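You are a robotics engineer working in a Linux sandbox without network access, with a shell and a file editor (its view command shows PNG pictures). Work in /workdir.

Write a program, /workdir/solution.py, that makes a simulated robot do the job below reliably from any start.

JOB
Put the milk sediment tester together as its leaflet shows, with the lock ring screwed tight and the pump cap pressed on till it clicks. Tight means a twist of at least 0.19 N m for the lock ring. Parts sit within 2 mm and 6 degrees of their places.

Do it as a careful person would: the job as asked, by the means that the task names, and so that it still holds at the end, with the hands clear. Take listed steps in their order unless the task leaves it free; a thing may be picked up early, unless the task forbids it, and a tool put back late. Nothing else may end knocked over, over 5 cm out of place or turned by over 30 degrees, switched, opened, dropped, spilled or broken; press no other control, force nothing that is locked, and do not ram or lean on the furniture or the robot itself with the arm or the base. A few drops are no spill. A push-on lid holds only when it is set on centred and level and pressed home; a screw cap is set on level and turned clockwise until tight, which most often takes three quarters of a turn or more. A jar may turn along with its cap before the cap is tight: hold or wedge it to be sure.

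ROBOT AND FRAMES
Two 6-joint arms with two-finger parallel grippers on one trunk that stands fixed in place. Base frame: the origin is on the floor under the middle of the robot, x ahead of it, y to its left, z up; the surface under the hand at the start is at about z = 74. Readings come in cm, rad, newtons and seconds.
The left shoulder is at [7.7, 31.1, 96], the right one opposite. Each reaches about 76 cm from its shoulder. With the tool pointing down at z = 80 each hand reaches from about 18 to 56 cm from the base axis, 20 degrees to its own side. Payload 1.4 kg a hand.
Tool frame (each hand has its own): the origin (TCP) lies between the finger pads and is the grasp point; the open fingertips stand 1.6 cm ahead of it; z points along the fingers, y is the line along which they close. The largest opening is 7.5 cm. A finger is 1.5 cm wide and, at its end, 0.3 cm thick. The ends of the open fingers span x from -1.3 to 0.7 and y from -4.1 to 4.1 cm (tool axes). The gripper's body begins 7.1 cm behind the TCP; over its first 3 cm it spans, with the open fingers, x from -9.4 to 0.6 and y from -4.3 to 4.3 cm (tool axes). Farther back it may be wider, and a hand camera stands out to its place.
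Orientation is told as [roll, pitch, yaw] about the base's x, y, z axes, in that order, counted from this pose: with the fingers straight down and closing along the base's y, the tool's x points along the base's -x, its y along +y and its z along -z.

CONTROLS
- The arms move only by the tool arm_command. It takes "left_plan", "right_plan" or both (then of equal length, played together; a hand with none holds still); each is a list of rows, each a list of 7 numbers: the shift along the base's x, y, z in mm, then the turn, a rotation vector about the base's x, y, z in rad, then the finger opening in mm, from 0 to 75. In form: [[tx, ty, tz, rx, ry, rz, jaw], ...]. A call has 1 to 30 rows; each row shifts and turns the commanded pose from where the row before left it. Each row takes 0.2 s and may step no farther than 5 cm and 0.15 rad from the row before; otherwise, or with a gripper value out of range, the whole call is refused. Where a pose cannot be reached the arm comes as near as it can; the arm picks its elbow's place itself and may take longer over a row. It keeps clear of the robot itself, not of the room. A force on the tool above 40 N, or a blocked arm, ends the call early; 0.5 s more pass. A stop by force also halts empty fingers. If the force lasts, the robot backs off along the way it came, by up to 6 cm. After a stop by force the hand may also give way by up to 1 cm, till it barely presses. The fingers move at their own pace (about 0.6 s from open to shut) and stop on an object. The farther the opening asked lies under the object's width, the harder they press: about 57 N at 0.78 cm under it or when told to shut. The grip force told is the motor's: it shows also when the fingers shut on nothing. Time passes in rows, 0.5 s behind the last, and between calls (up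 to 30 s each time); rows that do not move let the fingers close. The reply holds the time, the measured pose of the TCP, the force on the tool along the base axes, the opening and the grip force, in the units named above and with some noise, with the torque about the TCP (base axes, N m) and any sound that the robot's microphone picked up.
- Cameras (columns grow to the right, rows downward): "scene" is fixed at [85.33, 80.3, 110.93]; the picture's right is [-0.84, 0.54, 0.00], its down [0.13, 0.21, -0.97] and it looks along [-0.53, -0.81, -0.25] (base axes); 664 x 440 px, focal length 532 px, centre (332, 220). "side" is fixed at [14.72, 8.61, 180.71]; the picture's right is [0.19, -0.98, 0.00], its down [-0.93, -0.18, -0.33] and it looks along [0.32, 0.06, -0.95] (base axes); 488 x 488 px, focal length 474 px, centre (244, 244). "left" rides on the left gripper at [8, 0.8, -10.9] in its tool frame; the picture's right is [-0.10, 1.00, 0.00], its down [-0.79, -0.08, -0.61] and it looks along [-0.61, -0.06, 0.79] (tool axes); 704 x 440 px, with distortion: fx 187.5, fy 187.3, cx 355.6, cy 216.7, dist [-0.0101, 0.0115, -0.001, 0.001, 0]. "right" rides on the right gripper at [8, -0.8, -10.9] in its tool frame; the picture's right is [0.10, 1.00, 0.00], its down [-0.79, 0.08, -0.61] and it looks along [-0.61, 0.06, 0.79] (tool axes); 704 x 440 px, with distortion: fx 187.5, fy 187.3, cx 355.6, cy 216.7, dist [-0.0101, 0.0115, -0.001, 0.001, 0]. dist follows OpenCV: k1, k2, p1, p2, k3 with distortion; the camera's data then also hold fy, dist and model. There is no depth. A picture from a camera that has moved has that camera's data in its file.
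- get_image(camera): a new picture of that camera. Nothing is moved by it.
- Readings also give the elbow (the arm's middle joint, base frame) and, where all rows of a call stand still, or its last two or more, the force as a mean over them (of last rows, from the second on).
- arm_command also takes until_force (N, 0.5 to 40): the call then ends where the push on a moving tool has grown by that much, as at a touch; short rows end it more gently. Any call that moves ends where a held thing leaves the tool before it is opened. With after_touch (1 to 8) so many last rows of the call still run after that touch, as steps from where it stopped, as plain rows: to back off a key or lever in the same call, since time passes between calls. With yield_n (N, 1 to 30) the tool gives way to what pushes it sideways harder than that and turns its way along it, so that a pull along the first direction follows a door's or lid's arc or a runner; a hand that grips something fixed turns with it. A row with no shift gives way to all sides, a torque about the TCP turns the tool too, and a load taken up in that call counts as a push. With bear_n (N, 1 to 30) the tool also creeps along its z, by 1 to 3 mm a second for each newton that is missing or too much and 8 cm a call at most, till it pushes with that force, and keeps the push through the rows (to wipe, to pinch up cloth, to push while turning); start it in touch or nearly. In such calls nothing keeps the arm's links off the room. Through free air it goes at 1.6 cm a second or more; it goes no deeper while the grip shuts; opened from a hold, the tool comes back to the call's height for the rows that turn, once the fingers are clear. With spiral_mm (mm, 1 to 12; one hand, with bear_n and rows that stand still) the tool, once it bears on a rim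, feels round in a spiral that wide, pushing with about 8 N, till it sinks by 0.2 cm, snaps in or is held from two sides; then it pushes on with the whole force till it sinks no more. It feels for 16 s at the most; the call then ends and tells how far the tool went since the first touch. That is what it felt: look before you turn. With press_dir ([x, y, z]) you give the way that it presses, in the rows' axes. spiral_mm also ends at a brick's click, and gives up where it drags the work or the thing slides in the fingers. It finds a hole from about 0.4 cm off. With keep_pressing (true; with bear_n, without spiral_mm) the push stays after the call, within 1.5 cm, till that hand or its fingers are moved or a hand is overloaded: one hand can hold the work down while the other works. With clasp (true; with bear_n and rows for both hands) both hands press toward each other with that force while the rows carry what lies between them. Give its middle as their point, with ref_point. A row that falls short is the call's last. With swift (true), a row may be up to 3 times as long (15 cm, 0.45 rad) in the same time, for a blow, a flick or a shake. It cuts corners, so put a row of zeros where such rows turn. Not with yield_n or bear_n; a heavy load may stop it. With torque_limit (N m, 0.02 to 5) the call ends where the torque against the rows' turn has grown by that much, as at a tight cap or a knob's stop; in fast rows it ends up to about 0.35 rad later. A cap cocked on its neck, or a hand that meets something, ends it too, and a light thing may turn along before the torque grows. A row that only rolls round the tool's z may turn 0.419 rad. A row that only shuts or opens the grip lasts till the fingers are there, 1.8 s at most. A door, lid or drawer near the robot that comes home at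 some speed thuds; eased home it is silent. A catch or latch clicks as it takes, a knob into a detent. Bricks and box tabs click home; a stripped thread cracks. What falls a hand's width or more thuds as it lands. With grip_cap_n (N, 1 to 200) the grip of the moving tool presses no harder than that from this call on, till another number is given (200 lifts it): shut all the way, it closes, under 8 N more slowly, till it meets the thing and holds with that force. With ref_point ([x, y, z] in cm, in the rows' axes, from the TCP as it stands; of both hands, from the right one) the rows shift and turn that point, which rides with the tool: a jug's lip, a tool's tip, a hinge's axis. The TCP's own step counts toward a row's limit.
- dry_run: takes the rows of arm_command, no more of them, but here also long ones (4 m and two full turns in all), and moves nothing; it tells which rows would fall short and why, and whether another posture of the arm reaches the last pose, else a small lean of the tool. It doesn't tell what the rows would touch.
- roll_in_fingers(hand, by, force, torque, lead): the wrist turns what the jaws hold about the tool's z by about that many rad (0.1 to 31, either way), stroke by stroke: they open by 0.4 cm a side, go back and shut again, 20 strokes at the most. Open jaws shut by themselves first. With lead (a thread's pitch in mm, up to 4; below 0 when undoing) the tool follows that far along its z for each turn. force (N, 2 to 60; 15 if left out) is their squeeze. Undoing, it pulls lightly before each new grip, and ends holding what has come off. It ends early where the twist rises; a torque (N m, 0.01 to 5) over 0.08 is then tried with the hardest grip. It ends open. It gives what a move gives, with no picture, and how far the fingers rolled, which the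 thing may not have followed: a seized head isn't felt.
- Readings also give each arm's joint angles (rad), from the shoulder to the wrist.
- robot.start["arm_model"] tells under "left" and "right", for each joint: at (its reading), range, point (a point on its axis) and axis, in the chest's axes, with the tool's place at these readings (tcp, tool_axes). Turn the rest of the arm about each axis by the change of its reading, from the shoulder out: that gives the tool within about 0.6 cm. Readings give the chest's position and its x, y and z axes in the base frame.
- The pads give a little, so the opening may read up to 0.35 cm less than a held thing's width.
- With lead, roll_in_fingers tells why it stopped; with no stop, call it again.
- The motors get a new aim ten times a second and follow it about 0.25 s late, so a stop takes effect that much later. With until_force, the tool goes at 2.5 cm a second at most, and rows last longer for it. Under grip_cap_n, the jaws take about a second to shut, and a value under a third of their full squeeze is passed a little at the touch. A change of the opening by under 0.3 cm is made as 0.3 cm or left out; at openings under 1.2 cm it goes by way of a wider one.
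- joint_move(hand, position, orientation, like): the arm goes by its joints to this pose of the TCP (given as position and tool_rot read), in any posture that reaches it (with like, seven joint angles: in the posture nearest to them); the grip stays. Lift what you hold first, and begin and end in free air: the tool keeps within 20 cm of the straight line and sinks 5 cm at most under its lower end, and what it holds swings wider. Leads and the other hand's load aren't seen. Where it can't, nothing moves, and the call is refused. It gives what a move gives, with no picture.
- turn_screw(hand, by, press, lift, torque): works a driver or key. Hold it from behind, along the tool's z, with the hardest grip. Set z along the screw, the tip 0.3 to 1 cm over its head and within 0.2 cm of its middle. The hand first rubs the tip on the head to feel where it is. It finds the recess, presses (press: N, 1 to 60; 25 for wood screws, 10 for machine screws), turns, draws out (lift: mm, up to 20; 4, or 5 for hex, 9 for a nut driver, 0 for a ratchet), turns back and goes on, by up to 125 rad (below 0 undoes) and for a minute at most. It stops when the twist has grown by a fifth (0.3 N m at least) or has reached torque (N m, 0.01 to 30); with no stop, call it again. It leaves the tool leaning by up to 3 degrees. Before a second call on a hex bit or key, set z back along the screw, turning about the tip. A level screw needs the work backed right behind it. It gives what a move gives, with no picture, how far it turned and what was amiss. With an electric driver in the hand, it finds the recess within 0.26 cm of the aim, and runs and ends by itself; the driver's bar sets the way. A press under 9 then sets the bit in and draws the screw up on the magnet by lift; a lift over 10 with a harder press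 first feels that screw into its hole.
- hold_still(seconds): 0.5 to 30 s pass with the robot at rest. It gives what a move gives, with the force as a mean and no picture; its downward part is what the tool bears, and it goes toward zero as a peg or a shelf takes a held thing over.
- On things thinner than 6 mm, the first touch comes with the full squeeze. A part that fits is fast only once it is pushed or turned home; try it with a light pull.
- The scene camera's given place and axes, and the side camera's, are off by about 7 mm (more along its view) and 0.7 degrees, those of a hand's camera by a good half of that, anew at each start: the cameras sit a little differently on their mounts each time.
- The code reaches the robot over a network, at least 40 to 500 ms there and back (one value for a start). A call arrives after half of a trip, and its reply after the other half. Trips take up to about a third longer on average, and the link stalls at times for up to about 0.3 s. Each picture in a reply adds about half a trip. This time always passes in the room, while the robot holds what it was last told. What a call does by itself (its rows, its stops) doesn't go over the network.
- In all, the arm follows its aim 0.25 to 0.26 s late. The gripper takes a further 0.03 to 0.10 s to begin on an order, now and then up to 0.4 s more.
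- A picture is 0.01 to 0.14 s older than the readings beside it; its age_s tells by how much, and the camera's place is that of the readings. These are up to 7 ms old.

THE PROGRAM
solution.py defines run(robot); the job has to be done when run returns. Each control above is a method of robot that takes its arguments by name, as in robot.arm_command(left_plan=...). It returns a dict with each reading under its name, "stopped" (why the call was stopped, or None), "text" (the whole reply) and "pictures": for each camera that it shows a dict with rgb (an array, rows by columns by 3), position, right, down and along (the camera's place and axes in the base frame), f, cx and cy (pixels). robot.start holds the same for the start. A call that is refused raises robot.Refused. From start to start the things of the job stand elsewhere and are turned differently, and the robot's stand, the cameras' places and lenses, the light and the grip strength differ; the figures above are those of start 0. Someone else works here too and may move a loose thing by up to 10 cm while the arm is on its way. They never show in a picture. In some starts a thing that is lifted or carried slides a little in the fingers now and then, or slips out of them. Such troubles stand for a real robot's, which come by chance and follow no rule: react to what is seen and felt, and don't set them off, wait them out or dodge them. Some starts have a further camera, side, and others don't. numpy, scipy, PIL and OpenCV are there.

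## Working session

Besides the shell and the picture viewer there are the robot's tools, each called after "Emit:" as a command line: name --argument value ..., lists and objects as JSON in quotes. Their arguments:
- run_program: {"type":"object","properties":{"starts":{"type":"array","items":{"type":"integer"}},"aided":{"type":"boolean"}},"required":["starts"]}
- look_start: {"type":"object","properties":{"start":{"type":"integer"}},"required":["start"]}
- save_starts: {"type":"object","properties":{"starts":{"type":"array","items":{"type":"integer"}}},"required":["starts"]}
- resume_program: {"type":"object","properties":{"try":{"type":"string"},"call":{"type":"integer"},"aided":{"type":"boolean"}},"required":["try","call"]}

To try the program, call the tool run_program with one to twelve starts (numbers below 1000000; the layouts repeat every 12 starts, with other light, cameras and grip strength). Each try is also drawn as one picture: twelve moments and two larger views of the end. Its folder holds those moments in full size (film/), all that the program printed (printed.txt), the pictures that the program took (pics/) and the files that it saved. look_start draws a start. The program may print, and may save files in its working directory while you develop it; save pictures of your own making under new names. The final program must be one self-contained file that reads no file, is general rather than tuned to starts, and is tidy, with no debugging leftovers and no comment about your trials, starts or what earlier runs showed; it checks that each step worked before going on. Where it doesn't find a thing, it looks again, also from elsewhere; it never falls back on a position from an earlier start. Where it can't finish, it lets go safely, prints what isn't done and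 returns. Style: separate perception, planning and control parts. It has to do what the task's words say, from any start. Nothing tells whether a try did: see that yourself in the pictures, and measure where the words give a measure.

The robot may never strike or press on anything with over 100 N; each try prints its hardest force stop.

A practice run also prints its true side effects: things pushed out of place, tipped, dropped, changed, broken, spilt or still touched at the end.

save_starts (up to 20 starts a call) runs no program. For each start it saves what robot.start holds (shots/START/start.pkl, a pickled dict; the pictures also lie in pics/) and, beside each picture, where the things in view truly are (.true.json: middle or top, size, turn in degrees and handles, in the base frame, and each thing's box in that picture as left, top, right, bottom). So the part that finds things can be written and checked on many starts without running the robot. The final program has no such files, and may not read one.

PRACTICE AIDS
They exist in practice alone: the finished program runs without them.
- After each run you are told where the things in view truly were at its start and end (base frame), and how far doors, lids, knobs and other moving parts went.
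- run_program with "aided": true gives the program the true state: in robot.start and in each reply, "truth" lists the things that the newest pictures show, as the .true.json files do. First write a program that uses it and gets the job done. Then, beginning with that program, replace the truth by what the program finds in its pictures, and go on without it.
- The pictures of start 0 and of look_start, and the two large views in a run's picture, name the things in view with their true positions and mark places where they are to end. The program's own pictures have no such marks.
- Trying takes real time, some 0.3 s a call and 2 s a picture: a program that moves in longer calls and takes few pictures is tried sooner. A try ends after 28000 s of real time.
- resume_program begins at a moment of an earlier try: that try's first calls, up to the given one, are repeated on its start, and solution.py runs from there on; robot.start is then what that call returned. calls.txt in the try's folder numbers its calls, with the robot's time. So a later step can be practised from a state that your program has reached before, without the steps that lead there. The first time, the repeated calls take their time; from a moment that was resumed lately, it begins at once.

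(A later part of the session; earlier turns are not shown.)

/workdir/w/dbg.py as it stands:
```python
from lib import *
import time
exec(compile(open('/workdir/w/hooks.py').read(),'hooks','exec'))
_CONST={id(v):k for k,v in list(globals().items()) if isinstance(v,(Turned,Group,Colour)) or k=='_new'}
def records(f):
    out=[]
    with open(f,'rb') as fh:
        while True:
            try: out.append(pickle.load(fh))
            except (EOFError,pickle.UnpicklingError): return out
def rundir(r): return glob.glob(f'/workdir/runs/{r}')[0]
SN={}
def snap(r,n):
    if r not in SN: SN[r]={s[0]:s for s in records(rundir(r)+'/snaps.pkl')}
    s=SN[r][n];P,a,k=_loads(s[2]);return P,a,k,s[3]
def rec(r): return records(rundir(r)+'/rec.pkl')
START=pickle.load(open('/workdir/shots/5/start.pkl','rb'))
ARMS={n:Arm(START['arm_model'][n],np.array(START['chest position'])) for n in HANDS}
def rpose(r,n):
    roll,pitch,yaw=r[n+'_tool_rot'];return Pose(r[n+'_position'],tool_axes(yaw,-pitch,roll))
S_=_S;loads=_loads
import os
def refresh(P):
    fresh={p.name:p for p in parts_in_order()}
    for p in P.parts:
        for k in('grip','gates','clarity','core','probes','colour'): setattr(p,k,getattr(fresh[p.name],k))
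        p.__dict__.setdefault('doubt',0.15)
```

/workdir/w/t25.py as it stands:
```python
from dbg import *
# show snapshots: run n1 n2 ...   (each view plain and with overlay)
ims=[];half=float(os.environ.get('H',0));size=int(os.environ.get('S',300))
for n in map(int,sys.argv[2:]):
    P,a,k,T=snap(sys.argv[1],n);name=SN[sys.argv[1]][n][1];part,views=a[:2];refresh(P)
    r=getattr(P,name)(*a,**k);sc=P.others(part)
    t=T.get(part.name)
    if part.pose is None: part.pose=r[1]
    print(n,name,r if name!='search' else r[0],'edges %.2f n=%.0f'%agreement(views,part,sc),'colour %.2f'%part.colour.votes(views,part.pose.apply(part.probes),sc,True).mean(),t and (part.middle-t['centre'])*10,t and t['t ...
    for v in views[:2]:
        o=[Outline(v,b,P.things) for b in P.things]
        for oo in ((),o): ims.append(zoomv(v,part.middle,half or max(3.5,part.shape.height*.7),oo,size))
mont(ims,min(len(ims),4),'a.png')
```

Emit:
run_program --starts '[1,2,4,6]' --aided true

```text
start 1: the program ran to its end; ended at 1008 s after 681 calls; force stops 1, the hardest at 43 N; side effects: none; picture: runs/032_start1/film.png
truly, at the start (base frame, cm): drain insert middle [59.1, -1.9, 75.1], turned -39.0 degrees; sieve disc middle [47.6, 3.7, 76.1], turned -89.0 degrees; seal ring middle [52.9, 21.4, 74.7], turned 105.0 degrees; filter pad middle [43.5, 3.3, 76.4], turned -90.0 degrees; tester barrel middle [49.5, -38.9, 79.0], turned -114.0 degrees; lock ring middle [38.6, -16.5, 76.2], turned 27.0 degrees; pump cap middle [51.9, -27.7, 76.4], turned -38.0 degrees; test sample middle [39.0, 41.0, 78.0], turned -90.0 degrees; test sample middle [39.0, 48.5, 78.0], turned -90.0 degrees; test sample middle [39.0, 33.5, 78.0], turned -90.0 degrees; test sample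 middle [46.5, 41.0, 78.0], turned -90.0 degrees; test sample middle [46.5, 48.5, 78.0], turned -90.0 degrees; test sample middle [46.5, 33.5, 78.0], turned -90.0 degrees; rubber stopper middle [37.8, -60.5, 75.9], turned -90.0 degrees; rubber stopper middle [37.8, -66.5, 75.9], turned -90.0 degrees; rubber stopper middle [43.0, -60.5, 75.9], turned -90.0 degrees
truly, at the end (base frame, cm): drain insert middle [52.0, -10.0, 80.9], turned -28.0 degrees; sieve disc middle [52.0, -9.9, 82.2], turned -68.0 degrees; seal ring middle [52.0, -10.0, 82.8], turned 56.0 degrees; filter pad middle [37.2, -30.2, 74.2], turned -117.0 degrees; tester barrel middle [49.5, -38.9, 79.0], turned -114.0 degrees; lock ring middle [38.6, -16.5, 76.2], turned 27.0 degrees; pump cap middle [51.9, -27.7, 76.4], turned -38.0 degrees; test sample middle [39.0, 33.5, 78.0], turned -90.0 degrees; test sample middle [39.0, 41.0, 78.0], turned -90.0 degrees; test sample middle [46.5, 33.5, 78.0], turned -90.0 degrees; test sample middle [39.0, 48.5, 78.0], turned -90.0 degrees; test sample middle [46.5, 41.0, 78.0], turned -90.0 degrees; test sample middle [46.5, 48.5, 78.0], turned -90.0 degrees; test sample middle [54.0, 33.5, 78.0], turned -90.0 degrees; clamp knob middle [46.0, -52.5, 75.1], turned -90.0 degrees; test sample middle [54.0, 48.5, 78.0], turned -90.0 degrees
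[322] filter pad: it is not in the fingers as it should be
[348] filter pad: something is in the hand's way
[367] filter pad: something is in the hand's way
[381] filter pad: something is in the hand's way
[399] filter pad: something is in the hand's way
[419] filter pad: something is in the hand's way
[433] filter pad: the right arm was stopped: stopped in row 3 (right hand): the force on the tool passed its limit at 43 N (the readings are from after the stop); the commanded pose is now the measured one
[450] filter pad: something is in the hand's way
[466] filter pad: something is in the hand's way
[483] filter pad: something is in the hand's way
[497] filter pad: something is in the hand's way
[510] filter pad: something is in the hand's way
[526] filter pad: something is in the hand's way
[580] filter pad: the fingers missed it
[611] filter pad: something is in the hand's way
[627] filter pad: something is in the hand's way
[646] filter pad: something is in the hand's way
[664] filter pad: something is in the hand's way
[680] filter pad: something is in the hand's way
[681] Not done: filter pad, tester barrel, lock ring, pump cap
[681] TRUE off drai [0 0 0] siev [0 1 0] seal [0 0 0] filt [-148 -202  -87] test [ -25 -289  -91] lock [-134  -65  -61] pump [  -1 -177 -197]
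[681] END real 384s cpu 97s stack 3

start 2: the program ran to its end; ended at 411 s after 198 calls; force stops 0; side effects: none; picture: runs/032_start2/film.png
truly, at the start (base frame, cm): drain insert middle [39.5, 20.2, 75.1], turned 50.0 degrees; sieve disc middle [51.7, 9.2, 76.4], turned -86.0 degrees; seal ring middle [58.5, -15.0, 74.7], turned 59.0 degrees; filter pad middle [43.0, 9.0, 76.4], turned -90.0 degrees; tester barrel middle [40.0, -34.9, 79.0], turned -14.0 degrees; lock ring middle [49.2, -28.5, 76.2], turned -124.0 degrees; pump cap middle [42.0, -12.7, 76.4], turned -128.0 degrees; test sample middle [39.0, 38.5, 78.0], turned -90.0 degrees; test sample middle [39.0, 46.0, 78.0], turned -90.0 degrees; test sample middle [39.0, 53.5, 78.0], turned -90.0 degrees; test sample middle [46.5, 38.5, 78.0], turned -90.0 degrees; test sample middle [46.5, 46.0, 78.0], turned -90.0 degrees; test sample middle [46.5, 53.5, 78.0], turned -90.0 degrees; test sample middle [54.0, 38.5, 78.0], turned -90.0 degrees; test sample middle [54.0, 53.5, 78.0], turned -90.0 degrees; clamp knob middle [46.0, -47.5, 75.1], turned -90.0 degrees
truly, at the end (base frame, cm): drain insert middle [52.0, -5.0, 80.9], turned 11.0 degrees; sieve disc middle [51.7, 9.2, 76.4], turned -86.0 degrees; seal ring middle [58.5, -15.0, 74.7], turned 59.0 degrees; filter pad middle [43.0, 9.0, 76.4], turned -90.0 degrees; tester barrel middle [40.0, -34.9, 79.0], turned -14.0 degrees; lock ring middle [49.2, -28.5, 76.2], turned -124.0 degrees; pump cap middle [42.0, -12.7, 76.4], turned -128.0 degrees; test sample middle [39.0, 38.5, 78.0], turned -90.0 degrees; test sample middle [39.0, 46.0, 78.0], turned -90.0 degrees; test sample middle [46.5, 38.5, 78.0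], turned -90.0 degrees; leaflet middle [76.1, -12.1, 87.3], turned -87.0 degrees; test sample middle [46.5, 46.0, 78.0], turned -90.0 degrees; test sample middle [39.0, 53.5, 78.0], turned -90.0 degrees; test sample middle [54.0, 38.5, 78.0], turned -90.0 degrees; test sample middle [46.5, 53.5, 78.0], turned -90.0 degrees; test sample middle [54.0, 53.5, 78.0], turned -90.0 degrees
[141] sieve disc: it is no longer where it was seen
[189] sieve disc: it is no longer where it was seen
Traceback (most recent call last):
  File "solution.py", line 2353, in _run
    try: A.run()
         ~~~~~^^
  File "solution.py", line 2237, in run
    self.assemble()
    ~~~~~~~~~~~~~^^
  File "solution.py", line 2220, in assemble
    self.advance()
    ~~~~~~~~~~~~^^
  File "solution.py", line 2290, in g
    r=f(self,*a,**k)
  File "solution.py", line 2204, in advance
    self.seek(lost[0])
    ~~~~~~~~~^^^^^^^^^
  File "solution.py", line 1962, in seek
    if len(self.views) > 1 and self.take_stock(part, self.views) is None or part.pose is not None:
                               ~~~~~~~~~~~~~~~^^^^^^^^^^^^^^^^^^
  File "solution.py", line 2104, in take_stock
    if self.place.inspect(part, views) < 0.5:
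       ~~~~~~~~~~~~~~~~~~^^^^^^^^^^^^^
  File "solution.py", line 2291, in g
    if after: after(r,self,*a,**k)
              ~~~~~^^^^^^^^^^^^^^^
  File "solution.py", line 2314, in <lambda>
    _wrap(WorkPlace,'inspect',held if 0 else lambda r,P,p,v:held(r,P,p,v),True)
                                                            ~~~~^^^^^^^^^
  File "solution.py", line 2312, in held
    _log('#%d held'%_S['n'],p.name[:6],'%.2f'%r,'off',off(P,p),'tilt %.1f/%s'%(np.degrees(angle_between(p.pose.axis,UP)),t and t.get('tilt')),tr if len(v)>1 else _err(p),'in hand',p.in_hand.p)
                                                                                                                                                                                    ^^^^^^^^^^^
AttributeError: 'NoneType' object has no attribute 'p'
[198] TRUE off drai [0 0 0] siev [ -3 142 -58] seal [  65 -100  -81] filt [-90 140 -65] test [-120 -299  -91] lock [ -28 -235  -61] pump [-100  -77 -197]
[198] END real 200s cpu 73s stack 1

start 4: the program ran to its end; ended at 1051 s after 702 calls; force stops 0; side effects: none; picture: runs/032_start4/film.png
truly, at the start (base frame, cm): drain insert middle [47.5, 17.7, 75.1], turned 166.0 degrees; sieve disc middle [50.2, 4.2, 76.7], turned -97.0 degrees; seal ring middle [41.1, -5.5, 74.7], turned -24.0 degrees; filter pad middle [43.0, 4.0, 76.4], turned -90.0 degrees; tester barrel middle [43.6, -15.8, 79.0], turned 2.0 degrees; lock ring middle [49.7, -35.6, 76.2], turned -146.0 degrees; pump cap middle [62.6, -6.9, 76.4], turned 169.0 degrees; test sample middle [39.0, 41.0, 78.0], turned -90.0 degrees; test sample middle [39.0, 48.5, 78.0], turned -90.0 degrees; test sample middle [39.0, 33.5, 78.0], turned -90.0 degrees; test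 sample middle [46.5, 41.0, 78.0], turned -90.0 degrees; test sample middle [46.5, 48.5, 78.0], turned -90.0 degrees; test sample middle [46.5, 33.5, 78.0], turned -90.0 degrees; test sample middle [54.0, 48.5, 78.0], turned -90.0 degrees; test sample middle [54.0, 33.5, 78.0], turned -90.0 degrees; test sample middle [61.5, 41.0, 78.0], turned -90.0 degrees
truly, at the end (base frame, cm): drain insert middle [52.0, -10.0, 80.9], turned 126.0 degrees; sieve disc middle [51.9, -9.9, 82.2], turned -103.0 degrees; seal ring middle [52.0, -9.9, 82.8], turned -20.0 degrees; filter pad middle [51.9, -9.9, 82.9], turned -87.0 degrees; tester barrel middle [52.0, -10.0, 88.1], turned 2.0 degrees; lock ring middle [52.0, -10.0, 82.3], turned -106.0 degrees; pump cap middle [62.6, -6.9, 76.4], turned 169.0 degrees; test sample middle [39.0, 33.5, 78.0], turned -90.0 degrees; test sample middle [39.0, 41.0, 78.0], turned -90.0 degrees; test sample middle [46.5, 33.5, 78.0], turned -90.0 degrees; test sample middle [39.0, 48.5, 78.0], turned -90.0 degrees; test sample middle [46.5, 41.0, 78.0], turned -90.0 degrees; test sample middle [46.5, 48.5, 78.0], turned -90.0 degrees; test sample middle [54.0, 33.5, 78.0], turned -90.0 degrees; clamp knob middle [46.0, -52.5, 75.1], turned -90.0 degrees; test sample middle [54.0, 48.5, 78.0], turned -90.0 degrees
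[700] pump cap: there is no way to take hold of it
[700] pump cap: there is no way to take hold of it
[700] pump cap: there is no way to take hold of it
[700] pump cap: there is no way to take hold of it
[700] pump cap: there is no way to take hold of it
[700] pump cap: there is no way to take hold of it
[700] pump cap: there is no way to take hold of it
[700] pump cap: there is no way to take hold of it
[700] pump cap: there is no way to take hold of it
[700] pump cap: there is no way to take hold of it
[700] pump cap: there is no way to take hold of it
[700] pump cap: there is no way to take hold of it
[700] pump cap: there is no way to take hold of it
[700] pump cap: there is no way to take hold of it
[700] pump cap: there is no way to take hold of it
[700] pump cap: there is no way to take hold of it
[700] pump cap: there is no way to take hold of it
[700] pump cap: there is no way to take hold of it
[700] pump cap: there is no way to take hold of it
[700] pump cap: there is no way to take hold of it
[702] Not done: pump cap
[702] TRUE off drai [0 0 0] siev [-1  1  0] seal [0 1 0] filt [-1  1  0] test [0 0 0] lock [0 0 0] pump [ 106   31 -197]
[702] END real 506s cpu 134s stack 6

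start 6: the program ran to its end; ended at 1183 s after 551 calls; force stops 0; side effects: none; picture: runs/032_start6/film.png
truly, at the start (base frame, cm): drain insert middle [52.3, 13.5, 75.1], turned -99.0 degrees; sieve disc middle [45.1, -0.7, 76.7], turned -91.0 degrees; seal ring middle [55.6, -14.2, 74.7], turned -24.0 degrees; filter pad middle [38.0, -1.0, 76.4], turned -90.0 degrees; tester barrel middle [36.3, -21.2, 79.0], turned -103.0 degrees; lock ring middle [32.2, -13.2, 76.2], turned 24.0 degrees; pump cap middle [45.3, -30.8, 76.4], turned -64.0 degrees; test sample middle [34.0, 36.0, 78.0], turned -90.0 degrees; test sample middle [34.0, 43.5, 78.0], turned -90.0 degrees; test sample middle [34.0, 28.5, 78.0], turned -90.0 degrees; test sample middle [41.5, 36.0, 78.0], turned -90.0 degrees; test sample middle [41.5, 43.5, 78.0], turned -90.0 degrees; test sample middle [41.5, 28.5, 78.0], turned -90.0 degrees; test sample middle [49.0, 43.5, 78.0], turned -90.0 degrees; test sample middle [49.0, 28.5, 78.0], turned -90.0 degrees; test sample middle [56.5, 36.0, 78.0], turned -90.0 degrees
truly, at the end (base frame, cm): drain insert middle [47.0, -15.0, 80.9], turned -105.0 degrees; sieve disc middle [47.1, -14.9, 82.2], turned -112.0 degrees; seal ring middle [55.6, -16.2, 74.7], turned -29.0 degrees; filter pad middle [38.0, -1.0, 76.4], turned -90.0 degrees; tester barrel middle [36.3, -21.2, 79.0], turned -103.0 degrees; lock ring middle [32.2, -13.2, 76.2], turned 24.0 degrees; pump cap middle [45.3, -30.8, 76.4], turned -64.0 degrees; test sample middle [34.0, 28.5, 78.0], turned -90.0 degrees; test sample middle [34.0, 36.0, 78.0], turned -90.0 degrees; test sample middle [34.0, 43.5, 78.0], turned -90.0 degrees; test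 sample middle [41.5, 28.5, 78.0], turned -90.0 degrees; test sample middle [41.5, 36.0, 78.0], turned -90.0 degrees; test sample middle [41.5, 43.5, 78.0], turned -90.0 degrees; test sample middle [49.0, 28.5, 78.0], turned -90.0 degrees; test sample middle [49.0, 43.5, 78.0], turned -90.0 degrees; test sample middle [56.5, 36.0, 78.0], turned -90.0 degrees
[53] drain insert: it is no longer where it was seen
[259] seal ring: it slipped out of the fingers
[290] seal ring: it is no longer where it was seen
[310] seal ring: it is no longer where it was seen
[335] seal ring: it is no longer where it was seen
[363] seal ring: it slipped out of the fingers
[400] seal ring: it slipped out of the fingers
[437] seal ring: there is no clear way for the arm
[439] seal ring: it slipped out of the fingers
[468] seal ring: it slipped out of the fingers
[519] seal ring: it slipped out of the fingers
[549] seal ring: there is no clear way for the arm
[550] while withdrawing: it slipped out of the fingers
[551] while withdrawing: it slipped out of the fingers
[551] Not done: seal ring, filter pad, tester barrel, lock ring, pump cap
[551] TRUE off drai [0 0 0] siev [1 1 0] seal [ 86 -12 -81] filt [-90 140 -65] test [-107  -62  -91] lock [-148   18  -61] pump [ -17 -158 -197]
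[551] END real 398s cpu 95s stack 2
```

```bash
cd /workdir/runs/032_start1; grep -n "checkpoint filter" log.txt | head -1; awk '/checkpoint filter/{c++} c>=1' log.txt | head -50 | cut -c1-220
```

```text
58:[265 380s] ==== checkpoint filter
[265 380s] ==== checkpoint filter
[265 380s] PLAN filter pad right hd 41 tilt 27 stage None
[272 395s] #46 track filter pad True 0.98  est-true [-2.6 -1.8  0.1] tilt 0/0
[275 399s] #47 track filter pad True 0.97  est-true [-2.1 -1.5 -0. ] tilt 0/0
[280 406s] #48 track filter pad True 0.85  est-true [-1.6 -1.  -0.4] tilt 0/0
[292 419s] #49 track filter pad True 0.86  est-true [-2.2 -1.2 -0.1] tilt 0/0
[294 424s] shut right 3.31
[296 426s] #50 held filter 0.46 off [-87.7 135.9 -41.1] tilt 7.0/1  est-true [-1.   0.9 -3.4] tilt 7/1 in hand [0.19 0.03 2.19]
[304 442s] top merit 0.87
[306 442s] #51 held filter 0.35 off [ 1.9  3.2 38.7] tilt 7.3/6 true off [-2.  2. 44.] in hand [ 0.04 -0.02  2.31]
[309 446s] #52 held filter 0.34 off [-0.5  1.  40.8] tilt 12.7/14 true off [-4. -1. 47.] in hand [-0.01  0.04  2.27]
[313 450s] #53 held filter 0.33 off [-1.6 -2.3 39. ] tilt 0.9/2 true off [-6. -4. 43.] in hand [0.08 0.05 2.15]
[322 460s] #54 held filter 0.28 off [-0.   1.2 11.7] tilt 1.0/1 true off [-5. -1. 16.] in hand [0.06 0.04 2.17]
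[322 460s] filter pad: it is not in the fingers as it should be
[322 460s] ==== checkpoint filter
[327 473s] #55 held filter 0.65 off [-140.2 -198.8  -53. ] tilt 2.2/1  est-true [ 4.8 -0.6 -2.2] tilt 2/1 in hand [0.12 0.   2.02]
[329 475s] #56 held filter 0.66 off [-139.5 -202.4  -78.1] tilt 1.2/1  est-true [ 4.4 -1.2 -2.3] tilt 1/1 in hand [0.14 0.01 2.01]
[333 481s] PLAN filter pad right hd -25 tilt 23 stage None
[338 488s] #57 track filter pad True 0.89  est-true [ 2.7 -0.8 -0.2] tilt 0/0
[342 493s] #58 track filter pad True 0.85  est-true [ 3.1 -1.1 -0.3] tilt 0/0
[348 502s] filter pad: something is in the hand's way
[348 502s] ==== checkpoint filter
[348 502s] PLAN filter pad right hd 55 tilt 25 stage None
[351 508s] #59 track filter pad True 0.90  est-true [ 0.8 -2.1 -0.1] tilt 0/0
[355 513s] #60 track filter pad True 0.87  est-true [ 1.  -2.1 -0.2] tilt 0/0
[367 529s] filter pad: something is in the hand's way
[367 529s] ==== checkpoint filter
[367 529s] PLAN filter pad right hd -65 tilt 25 stage None
[371 538s] #61 track filter pad True 0.92  est-true [ 3.  -1.4 -0.1] tilt 0/0
[375 542s] #62 track filter pad True 0.90  est-true [ 2.8 -2.1 -0.1] tilt 0/0
[381 552s] filter pad: something is in the hand's way
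[381 552s] ==== checkpoint filter
[381 552s] PLAN filter pad right hd -265 tilt 20 stage None
[386 562s] #63 track filter pad True 0.93  est-true [ 0.6 -2.6 -0. ] tilt 0/0
[389 566s] #64 track filter pad True 0.90  est-true [ 1.  -2.6 -0.1] tilt 0/0
[399 580s] filter pad: something is in the hand's way
[399 580s] ==== checkpoint filter
[399 580s] PLAN filter pad right hd -95 tilt 20 stage None
[404 591s] #65 track filter pad True 0.93  est-true [ 2.5 -0.6 -0.1] tilt 0/0
[408 596s] #66 track filter pad True 0.92  est-true [ 3.4 -1.8 -0.1] tilt 0/0
[419 613s] filter pad: something is in the hand's way
[419 613s] ==== checkpoint filter
[419 613s] PLAN filter pad right hd -5 tilt 40 stage None
[423 620s] #67 track filter pad True 0.85  est-true [ 2.7 -0.8 -0.1] tilt 0/0
[426 624s] #68 track filter pad True 0.84  est-true [ 3.1 -1.1 -0.1] tilt 0/0
[433 634s] STOP stopped in row 3 (right hand): the force on the tool passed its limit at 43 N (the reading
[433 634s] filter pad: the right arm was stopped: stopped in row 3 (right hand): the force on the tool passed its limit at 43 N (the readings are from after the stop); the commanded pose is now the measured one
[433 634s] ==== checkpoint filter
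[433 634s] PLAN filter pad right hd 35 tilt 40 stage None
[437 640s] #69 track filter pad True 0.86  est-true [ 2.2 -1.6 -0.2] tilt 0/0
```

View /workdir/runs/032_start1/film.png

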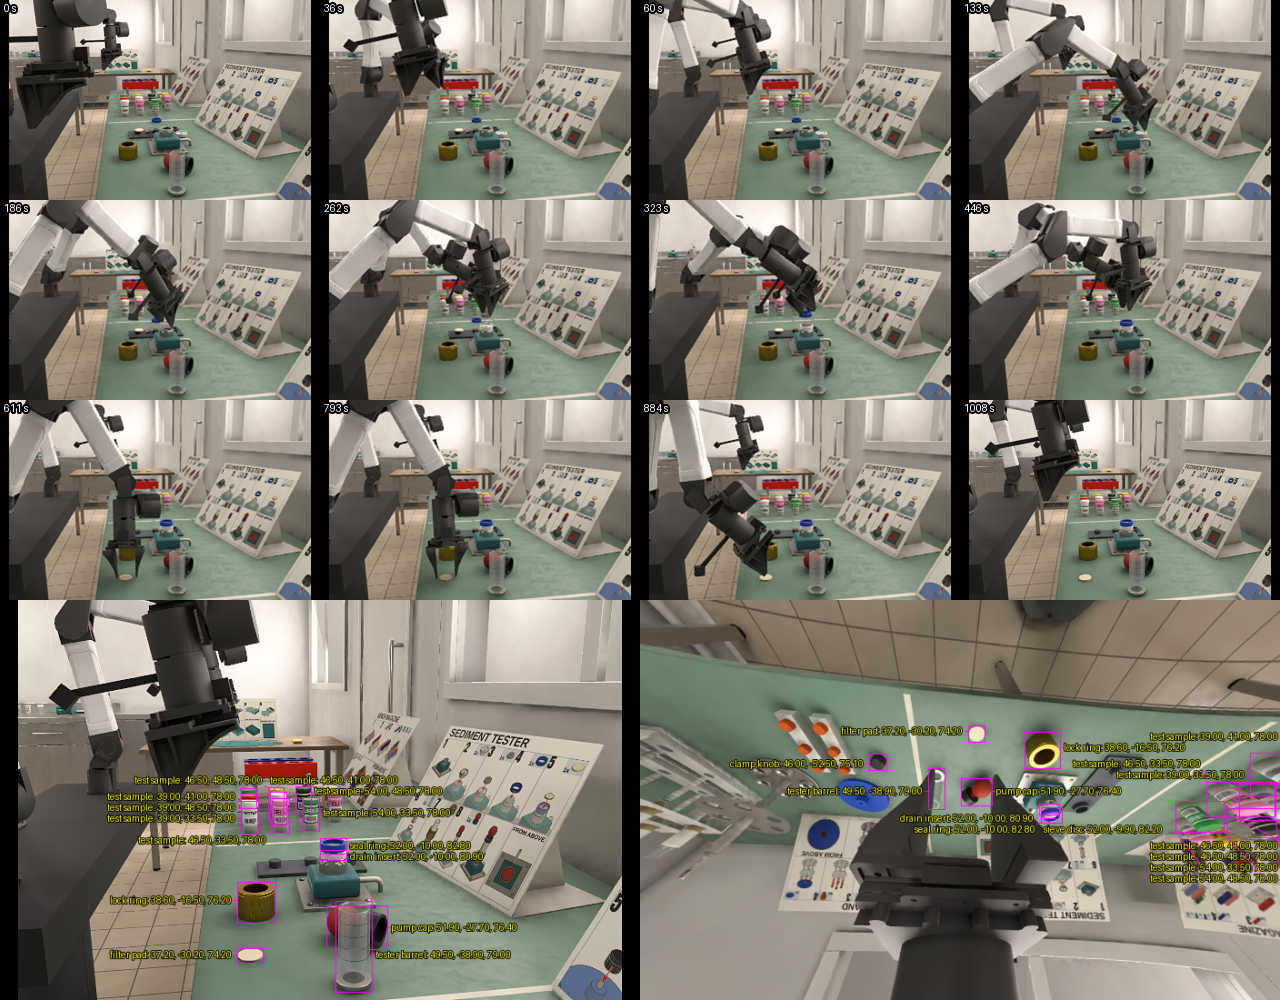

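```bash
cd /workdir/w; export OMP_NUM_THREADS=1 OPENBLAS_NUM_THREADS=1; S=330 H=3 python3 t25.py 032_start1 49 50 51 53 54
```

```text
49 track True edges 0.73 n=64 colour 0.67 [-2.24 -1.19 -0.14] 0
50 track_held 0.4623124246059141 edges 0.39 n=47 colour 0.67 [-1.04  0.88 -3.39] 1
51 track_held 0.35493804135857016 edges 0.32 n=102 colour 0.68 [ 2.6   1.27 -5.65] 6
53 track_held 0.32918998864065163 edges 0.28 n=95 colour 0.69 [ 3.24  1.86 -4.32] 2
54 track_held 0.27668012556605426 edges 0.27 n=93 colour 0.63 [ 3.81  2.37 -4.59] 1
```

View /workdir/w/a.png

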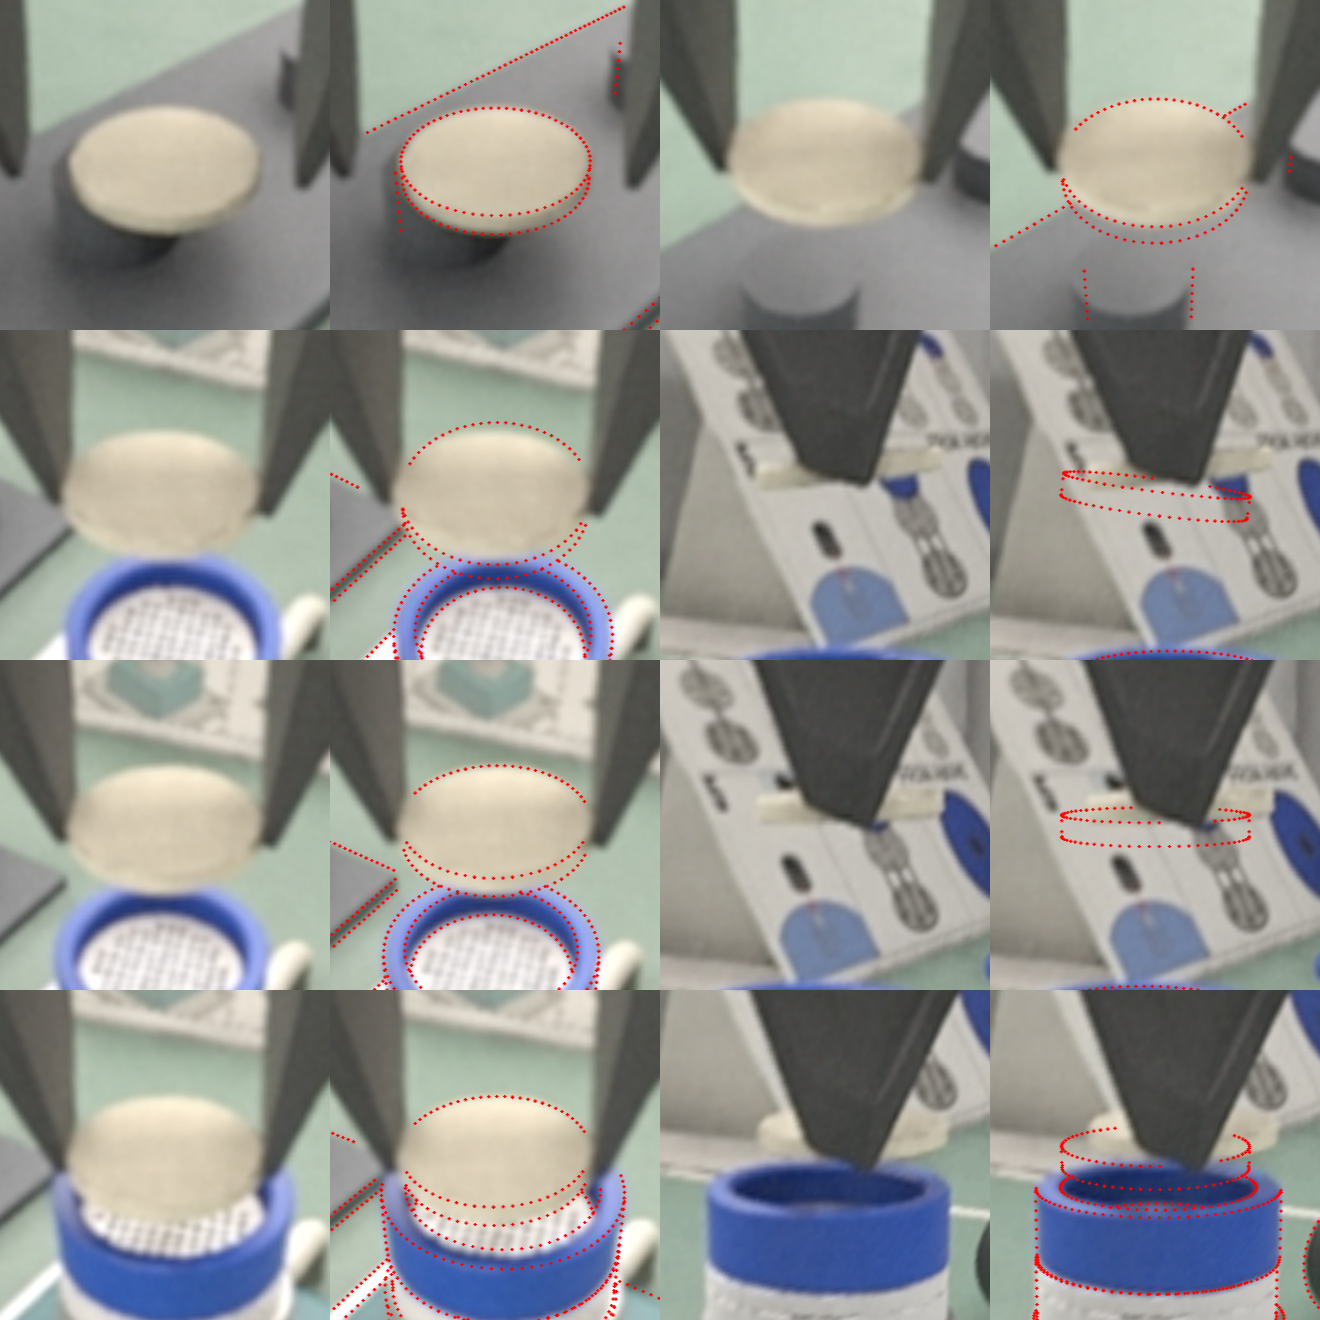

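```bash
cd /workdir/runs/032_start6; head -24 log.txt | cut -c1-200; echo ...; awk '/checkpoint seal/{c++} c>=1' log.txt | head -64 | cut -c1-200
```

```text
[46 90s] #1 calibrate [ 47.03 -14.89  73.95] True
[46 90s] #2 search filter pad 12 1.05 [38.04 -0.9  76.15]  est-true [ 0.4  1.  -0.5] tilt 0/0
[46 90s] #3 search seal ring 12 0.83 [ 55.57 -14.14  73.99]  est-true [-0.2  0.6 -0.1] tilt 0/0
[46 90s] #4 search lock ring 12 1.17 [ 32.24 -13.06  74.02]  est-true [0.6 1.3 0.7] tilt 0/0
[46 90s] #5 search pump cap 12 1.15 [ 47.15 -34.26  76.32]  est-true [0.2 1.6 0.1] tilt 89/89
[46 90s] #6 search drain insert 12 0.99 [52.42 13.59 73.97]  est-true [1.  1.  0.2] tilt 1/0
[46 90s] #7 search tester barrel 12 1.16 [ 36.37 -21.07  73.99]  est-true [ 0.8  1.3 -0.1] tilt 0/0
[46 90s] #8 search sieve disc 12 1.13 [45.22 -0.64 76.21]  est-true [0.9 0.6 0.1] tilt 3/0
[46 90s] ==== checkpoint drain
[46 90s] PLAN drain insert left hd -23 tilt 41 stage None
[52 121s] #9 track drain insert False 0.00  est-true [52.  68.   0.2] tilt 1/0
[53 124s] drain insert: it is no longer where it was seen
[53 124s] ==== checkpoint drain
[62 147s] #10 search drain insert 2 1.02 [46.96  7.05 73.99]  est-true [-2.3  2.   0.4] tilt 3/0
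[62 147s] ==== checkpoint drain
[62 147s] PLAN drain insert right hd 38 tilt 31 stage None
[68 158s] #11 track drain insert True 1.08  est-true [1.7 0.9 0.6] tilt 0/0
[72 164s] #12 track drain insert True 1.11  est-true [1.6 1.3 0.9] tilt 0/0
[80 177s] #13 track drain insert True 1.05  est-true [1.3 1.3 0.7] tilt 0/0
[84 183s] #14 track drain insert True 1.04  est-true [0.9 1.4 0.7] tilt 0/0
[86 189s] shut right 4.4
[88 191s] #15 held drain  1.14 off [  1.7 216.8 -31.8] tilt 1.8/1  est-true [ 1.3  2.2 -0.8] tilt 2/1 in hand [0.98 0.03 2.98]
[96 204s] #16 held drain  0.98 off [-0.7  0.9 40.2] tilt 0.9/1 true off [-1.   1.  39.5] in hand [1.08 0.   2.69]
[104 217s] #17 held drain  1.02 off [ 0.5 -1.1 15.8] tilt 1.7/2 true off [ 0.  -1.  15.5] in hand [ 1.1  -0.    2.66]
...
[244 433s] ==== checkpoint seal
[244 433s] PLAN seal ring right hd -17 tilt 20 stage None
[250 450s] #40 track seal ring True 0.85  est-true [ 0.6  0.5 -0.1] tilt 0/0
[253 455s] #41 track seal ring True 0.88  est-true [ 0.4  0.3 -0.1] tilt 0/0
[256 460s] #42 track seal ring True 0.78  est-true [-0.3  0.3 -0.1] tilt 0/0
[258 466s] shut right 4.48
[259 469s] STOP stopped in row 7 (right hand): the held thing left the tool; the commanded pose is now the
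[259 469s] seal ring: it slipped out of the fingers
[259 469s] ==== checkpoint seal
[274 510s] #43 search seal ring 2 0.90 [ 55.32 -14.25  73.8 ]  est-true [ 1.4  0.5 -2. ] tilt 2/0
[274 510s] ==== checkpoint seal
[274 510s] PLAN seal ring right hd 16 tilt 23 stage None
[279 520s] #44 track seal ring True 0.86  est-true [1.1 1.1 0. ] tilt 0/0
[283 526s] #45 track seal ring True 0.51  est-true [ 0.1  0.2 -0. ] tilt 0/0
[289 536s] #46 track seal ring False 0.11  est-true [ 0.1  0.2 -0. ] tilt 0/0
[290 539s] seal ring: it is no longer where it was seen
[290 539s] ==== checkpoint seal
[300 570s] #47 search seal ring 2 0.94 [ 55.26 -14.25  74.  ]  est-true [0.7 0.6 0. ] tilt 1/0
[300 570s] ==== checkpoint seal
[300 570s] PLAN seal ring right hd -11 tilt 25 stage None
[305 580s] #48 track seal ring True 0.93  est-true [ 1.   0.6 -0. ] tilt 0/0
[309 587s] #49 track seal ring False 0.37  est-true [ 1.   0.6 -0. ] tilt 0/0
[310 591s] seal ring: it is no longer where it was seen
[310 591s] ==== checkpoint seal
[320 621s] #50 search seal ring 2 0.91 [ 55.29 -14.2   73.95]  est-true [ 0.9  1.  -0.5] tilt 0/0
[320 621s] ==== checkpoint seal
[320 621s] PLAN seal ring right hd 20 tilt 20 stage None
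[325 630s] #51 track seal ring True 0.83  est-true [ 1.1  1.  -0.1] tilt 0/0
[329 637s] #52 track seal ring True 0.70  est-true [ 1.2  2.2 -0. ] tilt 0/0
[334 645s] #53 track seal ring False 0.41  est-true [ 1.2  2.2 -0. ] tilt 0/0
[335 649s] seal ring: it is no longer where it was seen
[335 649s] ==== checkpoint seal
[345 680s] #54 search seal ring 2 0.91 [ 55.28 -14.23  73.98]  est-true [ 0.8  0.8 -0.2] tilt 1/0
[345 680s] ==== checkpoint seal
[345 680s] PLAN seal ring right hd -20 tilt 20 stage None
[350 690s] #55 track seal ring True 0.83  est-true [ 0.7  1.1 -0.1] tilt 0/0
[354 697s] #56 track seal ring True 0.84  est-true [ 0.6  1.  -0.1] tilt 0/0
[358 704s] #57 track seal ring True 0.70  est-true [ 0.6  0.8 -0. ] tilt 0/0
[360 709s] shut right 4.4
[362 712s] #58 held seal r 0.89 off [ 82.5   0.5 -59.5] tilt 36.0/50  est-true [-2.   1.1  0.7] tilt 36/50 in hand [-0.2  -0.05  1.9 ]
[363 716s] STOP stopped in row 6 (right hand): the held thing left the tool; the commanded pose is now the
[363 716s] seal ring: it slipped out of the fingers
[363 716s] ==== checkpoint seal
[376 751s] #59 held seal r 0.26 off [-4.  -2.6 -1.2] tilt 12.8/0 true off [ 87.   3. -81.] in hand [-0.2  -0.05  1.9 ]
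[376 751s] #60 search seal ring 2 0.66 [ 55.76 -14.7   73.97] 
[384 778s] #61 search seal ring 4 0.84 [ 55.78 -14.69  73.88]  est-true [ 0.7  0.3 -1.2] tilt 1/0
[384 778s] ==== checkpoint seal
[384 778s] PLAN seal ring right hd 30 tilt 20 stage None
[389 792s] #62 track seal ring True 0.84  est-true [-0.1  0.4 -0.1] tilt 0/0
[392 797s] #63 track seal ring True 0.80  est-true [ 0.3  1.8 -0.1] tilt 0/0
[395 802s] #64 track seal ring True 0.89  est-true [ 0.6  0.4 -0. ] tilt 0/0
[397 807s] shut right 4.44
[399 810s] #65 held seal r 0.64 off [ 84.6   4.5 -63.7] tilt 9.2/46  est-true [ 2.   2.  -2.3] tilt 9/46 in hand [0.32 0.03 2.41]
[400 814s] STOP stopped in row 4 (right hand): the held thing left the tool; the commanded pose is now the
[400 814s] seal ring: it slipped out of the fingers
[400 814s] ==== checkpoint seal
[413 849s] #66 held seal r 0.22 off [ 2.2  1.9 -2.3] tilt 14.1/0 true off [ 94.   3. -81.] in hand [0.32 0.03 2.41]
[413 849s] #67 search seal ring 2 0.65 [ 56.41 -14.6   74.03] 
[421 877s] #68 search seal ring 4 0.82 [ 56.45 -14.6   73.96]  est-true [ 0.6  1.1 -0.4] tilt 1/0
[421 877s] ==== checkpoint seal
[421 877s] PLAN seal ring right hd 46 tilt 19 stage None
[426 887s] #69 track seal ring True 0.77  est-true [ 0.6  0.9 -0. ] tilt 0/0
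[429 892s] #70 track seal ring True 0.77  est-true [ 0.8  1.  -0. ] tilt 0/0
[433 899s] #71 track seal ring True 0.78  est-true [ 0.8  1.8 -0. ] tilt 0/0
```

```bash
cd /workdir/runs/032_start2; cat log.txt | cut -c1-200
```

```text
[46 80s] #1 calibrate [51.95 -4.9  73.95] True
[46 80s] #2 search filter pad 12 1.01 [43.    9.08 76.11]  est-true [-0.   0.8 -0.9] tilt 1/0
[46 80s] #3 search seal ring 12 1.04 [ 58.49 -14.83  73.94]  est-true [-0.1  1.7 -0.6] tilt 0/0
[46 80s] #4 search lock ring 12 1.15 [ 49.12 -28.39  73.98]  est-true [-0.7  1.   0.3] tilt 0/0
[46 80s] #5 search pump cap 12 1.08 [ 39.53 -15.85  76.4 ]  est-true [-0.4  1.   0.8] tilt 89/89
[46 80s] #6 search drain insert 12 1.31 [39.49 20.31 74.  ]  est-true [-0.1  1.1  0.5] tilt 0/0
[46 80s] #7 search tester barrel 12 0.76 [ 66.09 -27.49  77.  ]  est-true [285.2  74.9  23.7] tilt 29/0
[46 80s] #8 search sieve disc 12 0.86 [39.45 20.29 74.92]  est-true [-122.8  111.    -9.8] tilt 3/49
[46 80s] ==== checkpoint drain
[46 80s] PLAN drain insert left hd -11 tilt 35 stage None
[52 119s] #9 track drain insert True 0.50  est-true [0.5 1.6 0.3] tilt 0/0
[55 123s] #10 track drain insert True 0.80  est-true [0.8 1.7 0.6] tilt 0/0
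[59 129s] #11 track drain insert True 0.82  est-true [0.9 1.6 0.7] tilt 0/0
[61 134s] shut left 4.47
[63 136s] #12 held drain  1.03 off [-125.8  254.3  -30.8] tilt 0.6/0  est-true [0.8 1.3 0.2] tilt 1/0 in hand [ 1.38 -0.02  2.68]
[71 147s] #13 held drain  0.90 off [-1.4  1.2 39.6] tilt 2.6/0 true off [-2.   1.  39.5] in hand [1.54 0.01 2.62]
[77 155s] #14 held drain  0.85 off [-0.   1.7 40.3] tilt 1.1/3 true off [ 0.   2.  40.5] in hand [1.56 0.01 2.62]
[85 165s] #15 held drain  0.99 off [ 1.4 -0.3 17. ] tilt 3.4/4 true off [ 1.   1.  16.5] in hand [ 1.46 -0.    2.59]
[101 186s] #16 held drain  1.00 off [-0.9  0.8  1.6] tilt 1.9/2 true off [0.  0.  0.5] in hand [1.63 0.03 2.48]
[104 189s] #17 held drain  1.04 off [-0.8  0.7  1.8] tilt 1.6/2 true off [0.  0.  0.5] in hand [1.62 0.03 2.49]
[110 197s] #18 held drain  0.92 off [-0.7  0.2 22. ] tilt 1.7/3 true off [-1.   1.  21.5] in hand [1.58 0.   2.53]
[115 202s] #19 held drain  0.89 off [ 1.1 -0.8 23.6] tilt 3.1/4 true off [ 1.   0.  22.5] in hand [ 1.54 -0.    2.52]
[128 219s] #20 held drain  1.08 off [ 0.4 -0.7  2.4] tilt 3.0/4 true off [0.  1.  1.5] in hand [ 1.53 -0.01  2.54]
[134 227s] #21 held drain  1.23 off [ 0.5 -0.5  0.4] tilt 0.3/0 true off [ 0.   0.  -0.5] in hand [ 1.53 -0.01  2.54]
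[134 227s] ==== checkpoint sieve
[134 227s] PLAN sieve disc left hd -21 tilt 38 stage None
[140 241s] #22 track sieve disc False -0.02  est-true [-122.8  111.    -9.8] tilt 3/49
[141 244s] sieve disc: it is no longer where it was seen
[141 244s] ==== checkpoint sieve
[150 263s] #23 search sieve disc 2 0.63 [48.16  8.99 78.27] 
[158 288s] #24 search sieve disc 4 0.64 [ 64.43 -13.58  75.09] 
[166 315s] #25 search sieve disc 6 0.70 [51.47 -4.99 81.02] 
[174 341s] #26 search sieve disc 8 0.69 [62.95  5.23 75.31] 
[182 370s] #27 search sieve disc 10 1.00 [51.97 -4.87 80.72]  est-true [   2.6 -140.5   48.2] tilt 3/49
[182 370s] ==== checkpoint sieve
[182 370s] PLAN sieve disc left hd -59 tilt 38 stage None
[188 387s] #28 track sieve disc False 0.94  est-true [   2.6 -140.5   48.2] tilt 3/49
[189 390s] sieve disc: it is no longer where it was seen
[189 390s] ==== checkpoint sieve
[198 410s] TRUE off drai [0 0 0] siev [ -3 142 -58] seal [  65 -100  -81] filt [-90 140 -65] test [-120 -299  -91] lock [ -28 -235  -61] pump [-100  -77 -197]
[198 410s] END real 200s cpu 73s stack 1
```

```bash
cd /workdir/w; export OMP_NUM_THREADS=1 OPENBLAS_NUM_THREADS=1; S=300 H=5 python3 t25.py 032_start6 42 45 46 49 57 58 64 65
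```

```text
42 track True edges 0.63 n=65 colour 0.22 [-0.25  0.33 -0.06] 0
45 track True edges 0.51 n=30 colour 0.15 [ 0.12  0.18 -0.  ] 0
46 track False edges 0.26 n=8 colour 0.00 [ 0.12  0.18 -0.  ] 0
49 track False edges 0.44 n=27 colour 0.11 [ 1.    0.64 -0.01] 0
57 track True edges 0.58 n=67 colour 0.21 [ 0.56  0.8  -0.01] 0
58 track_held 0.8851347021997289 edges 0.59 n=83 colour 0.36 [-1.96  1.15  0.69] 50
64 track True edges 0.61 n=117 colour 0.37 [ 0.61  0.44 -0.04] 0
65 track_held 0.6360173730358464 edges 0.43 n=130 colour 0.41 [ 2.01  2.05 -2.29] 46
```

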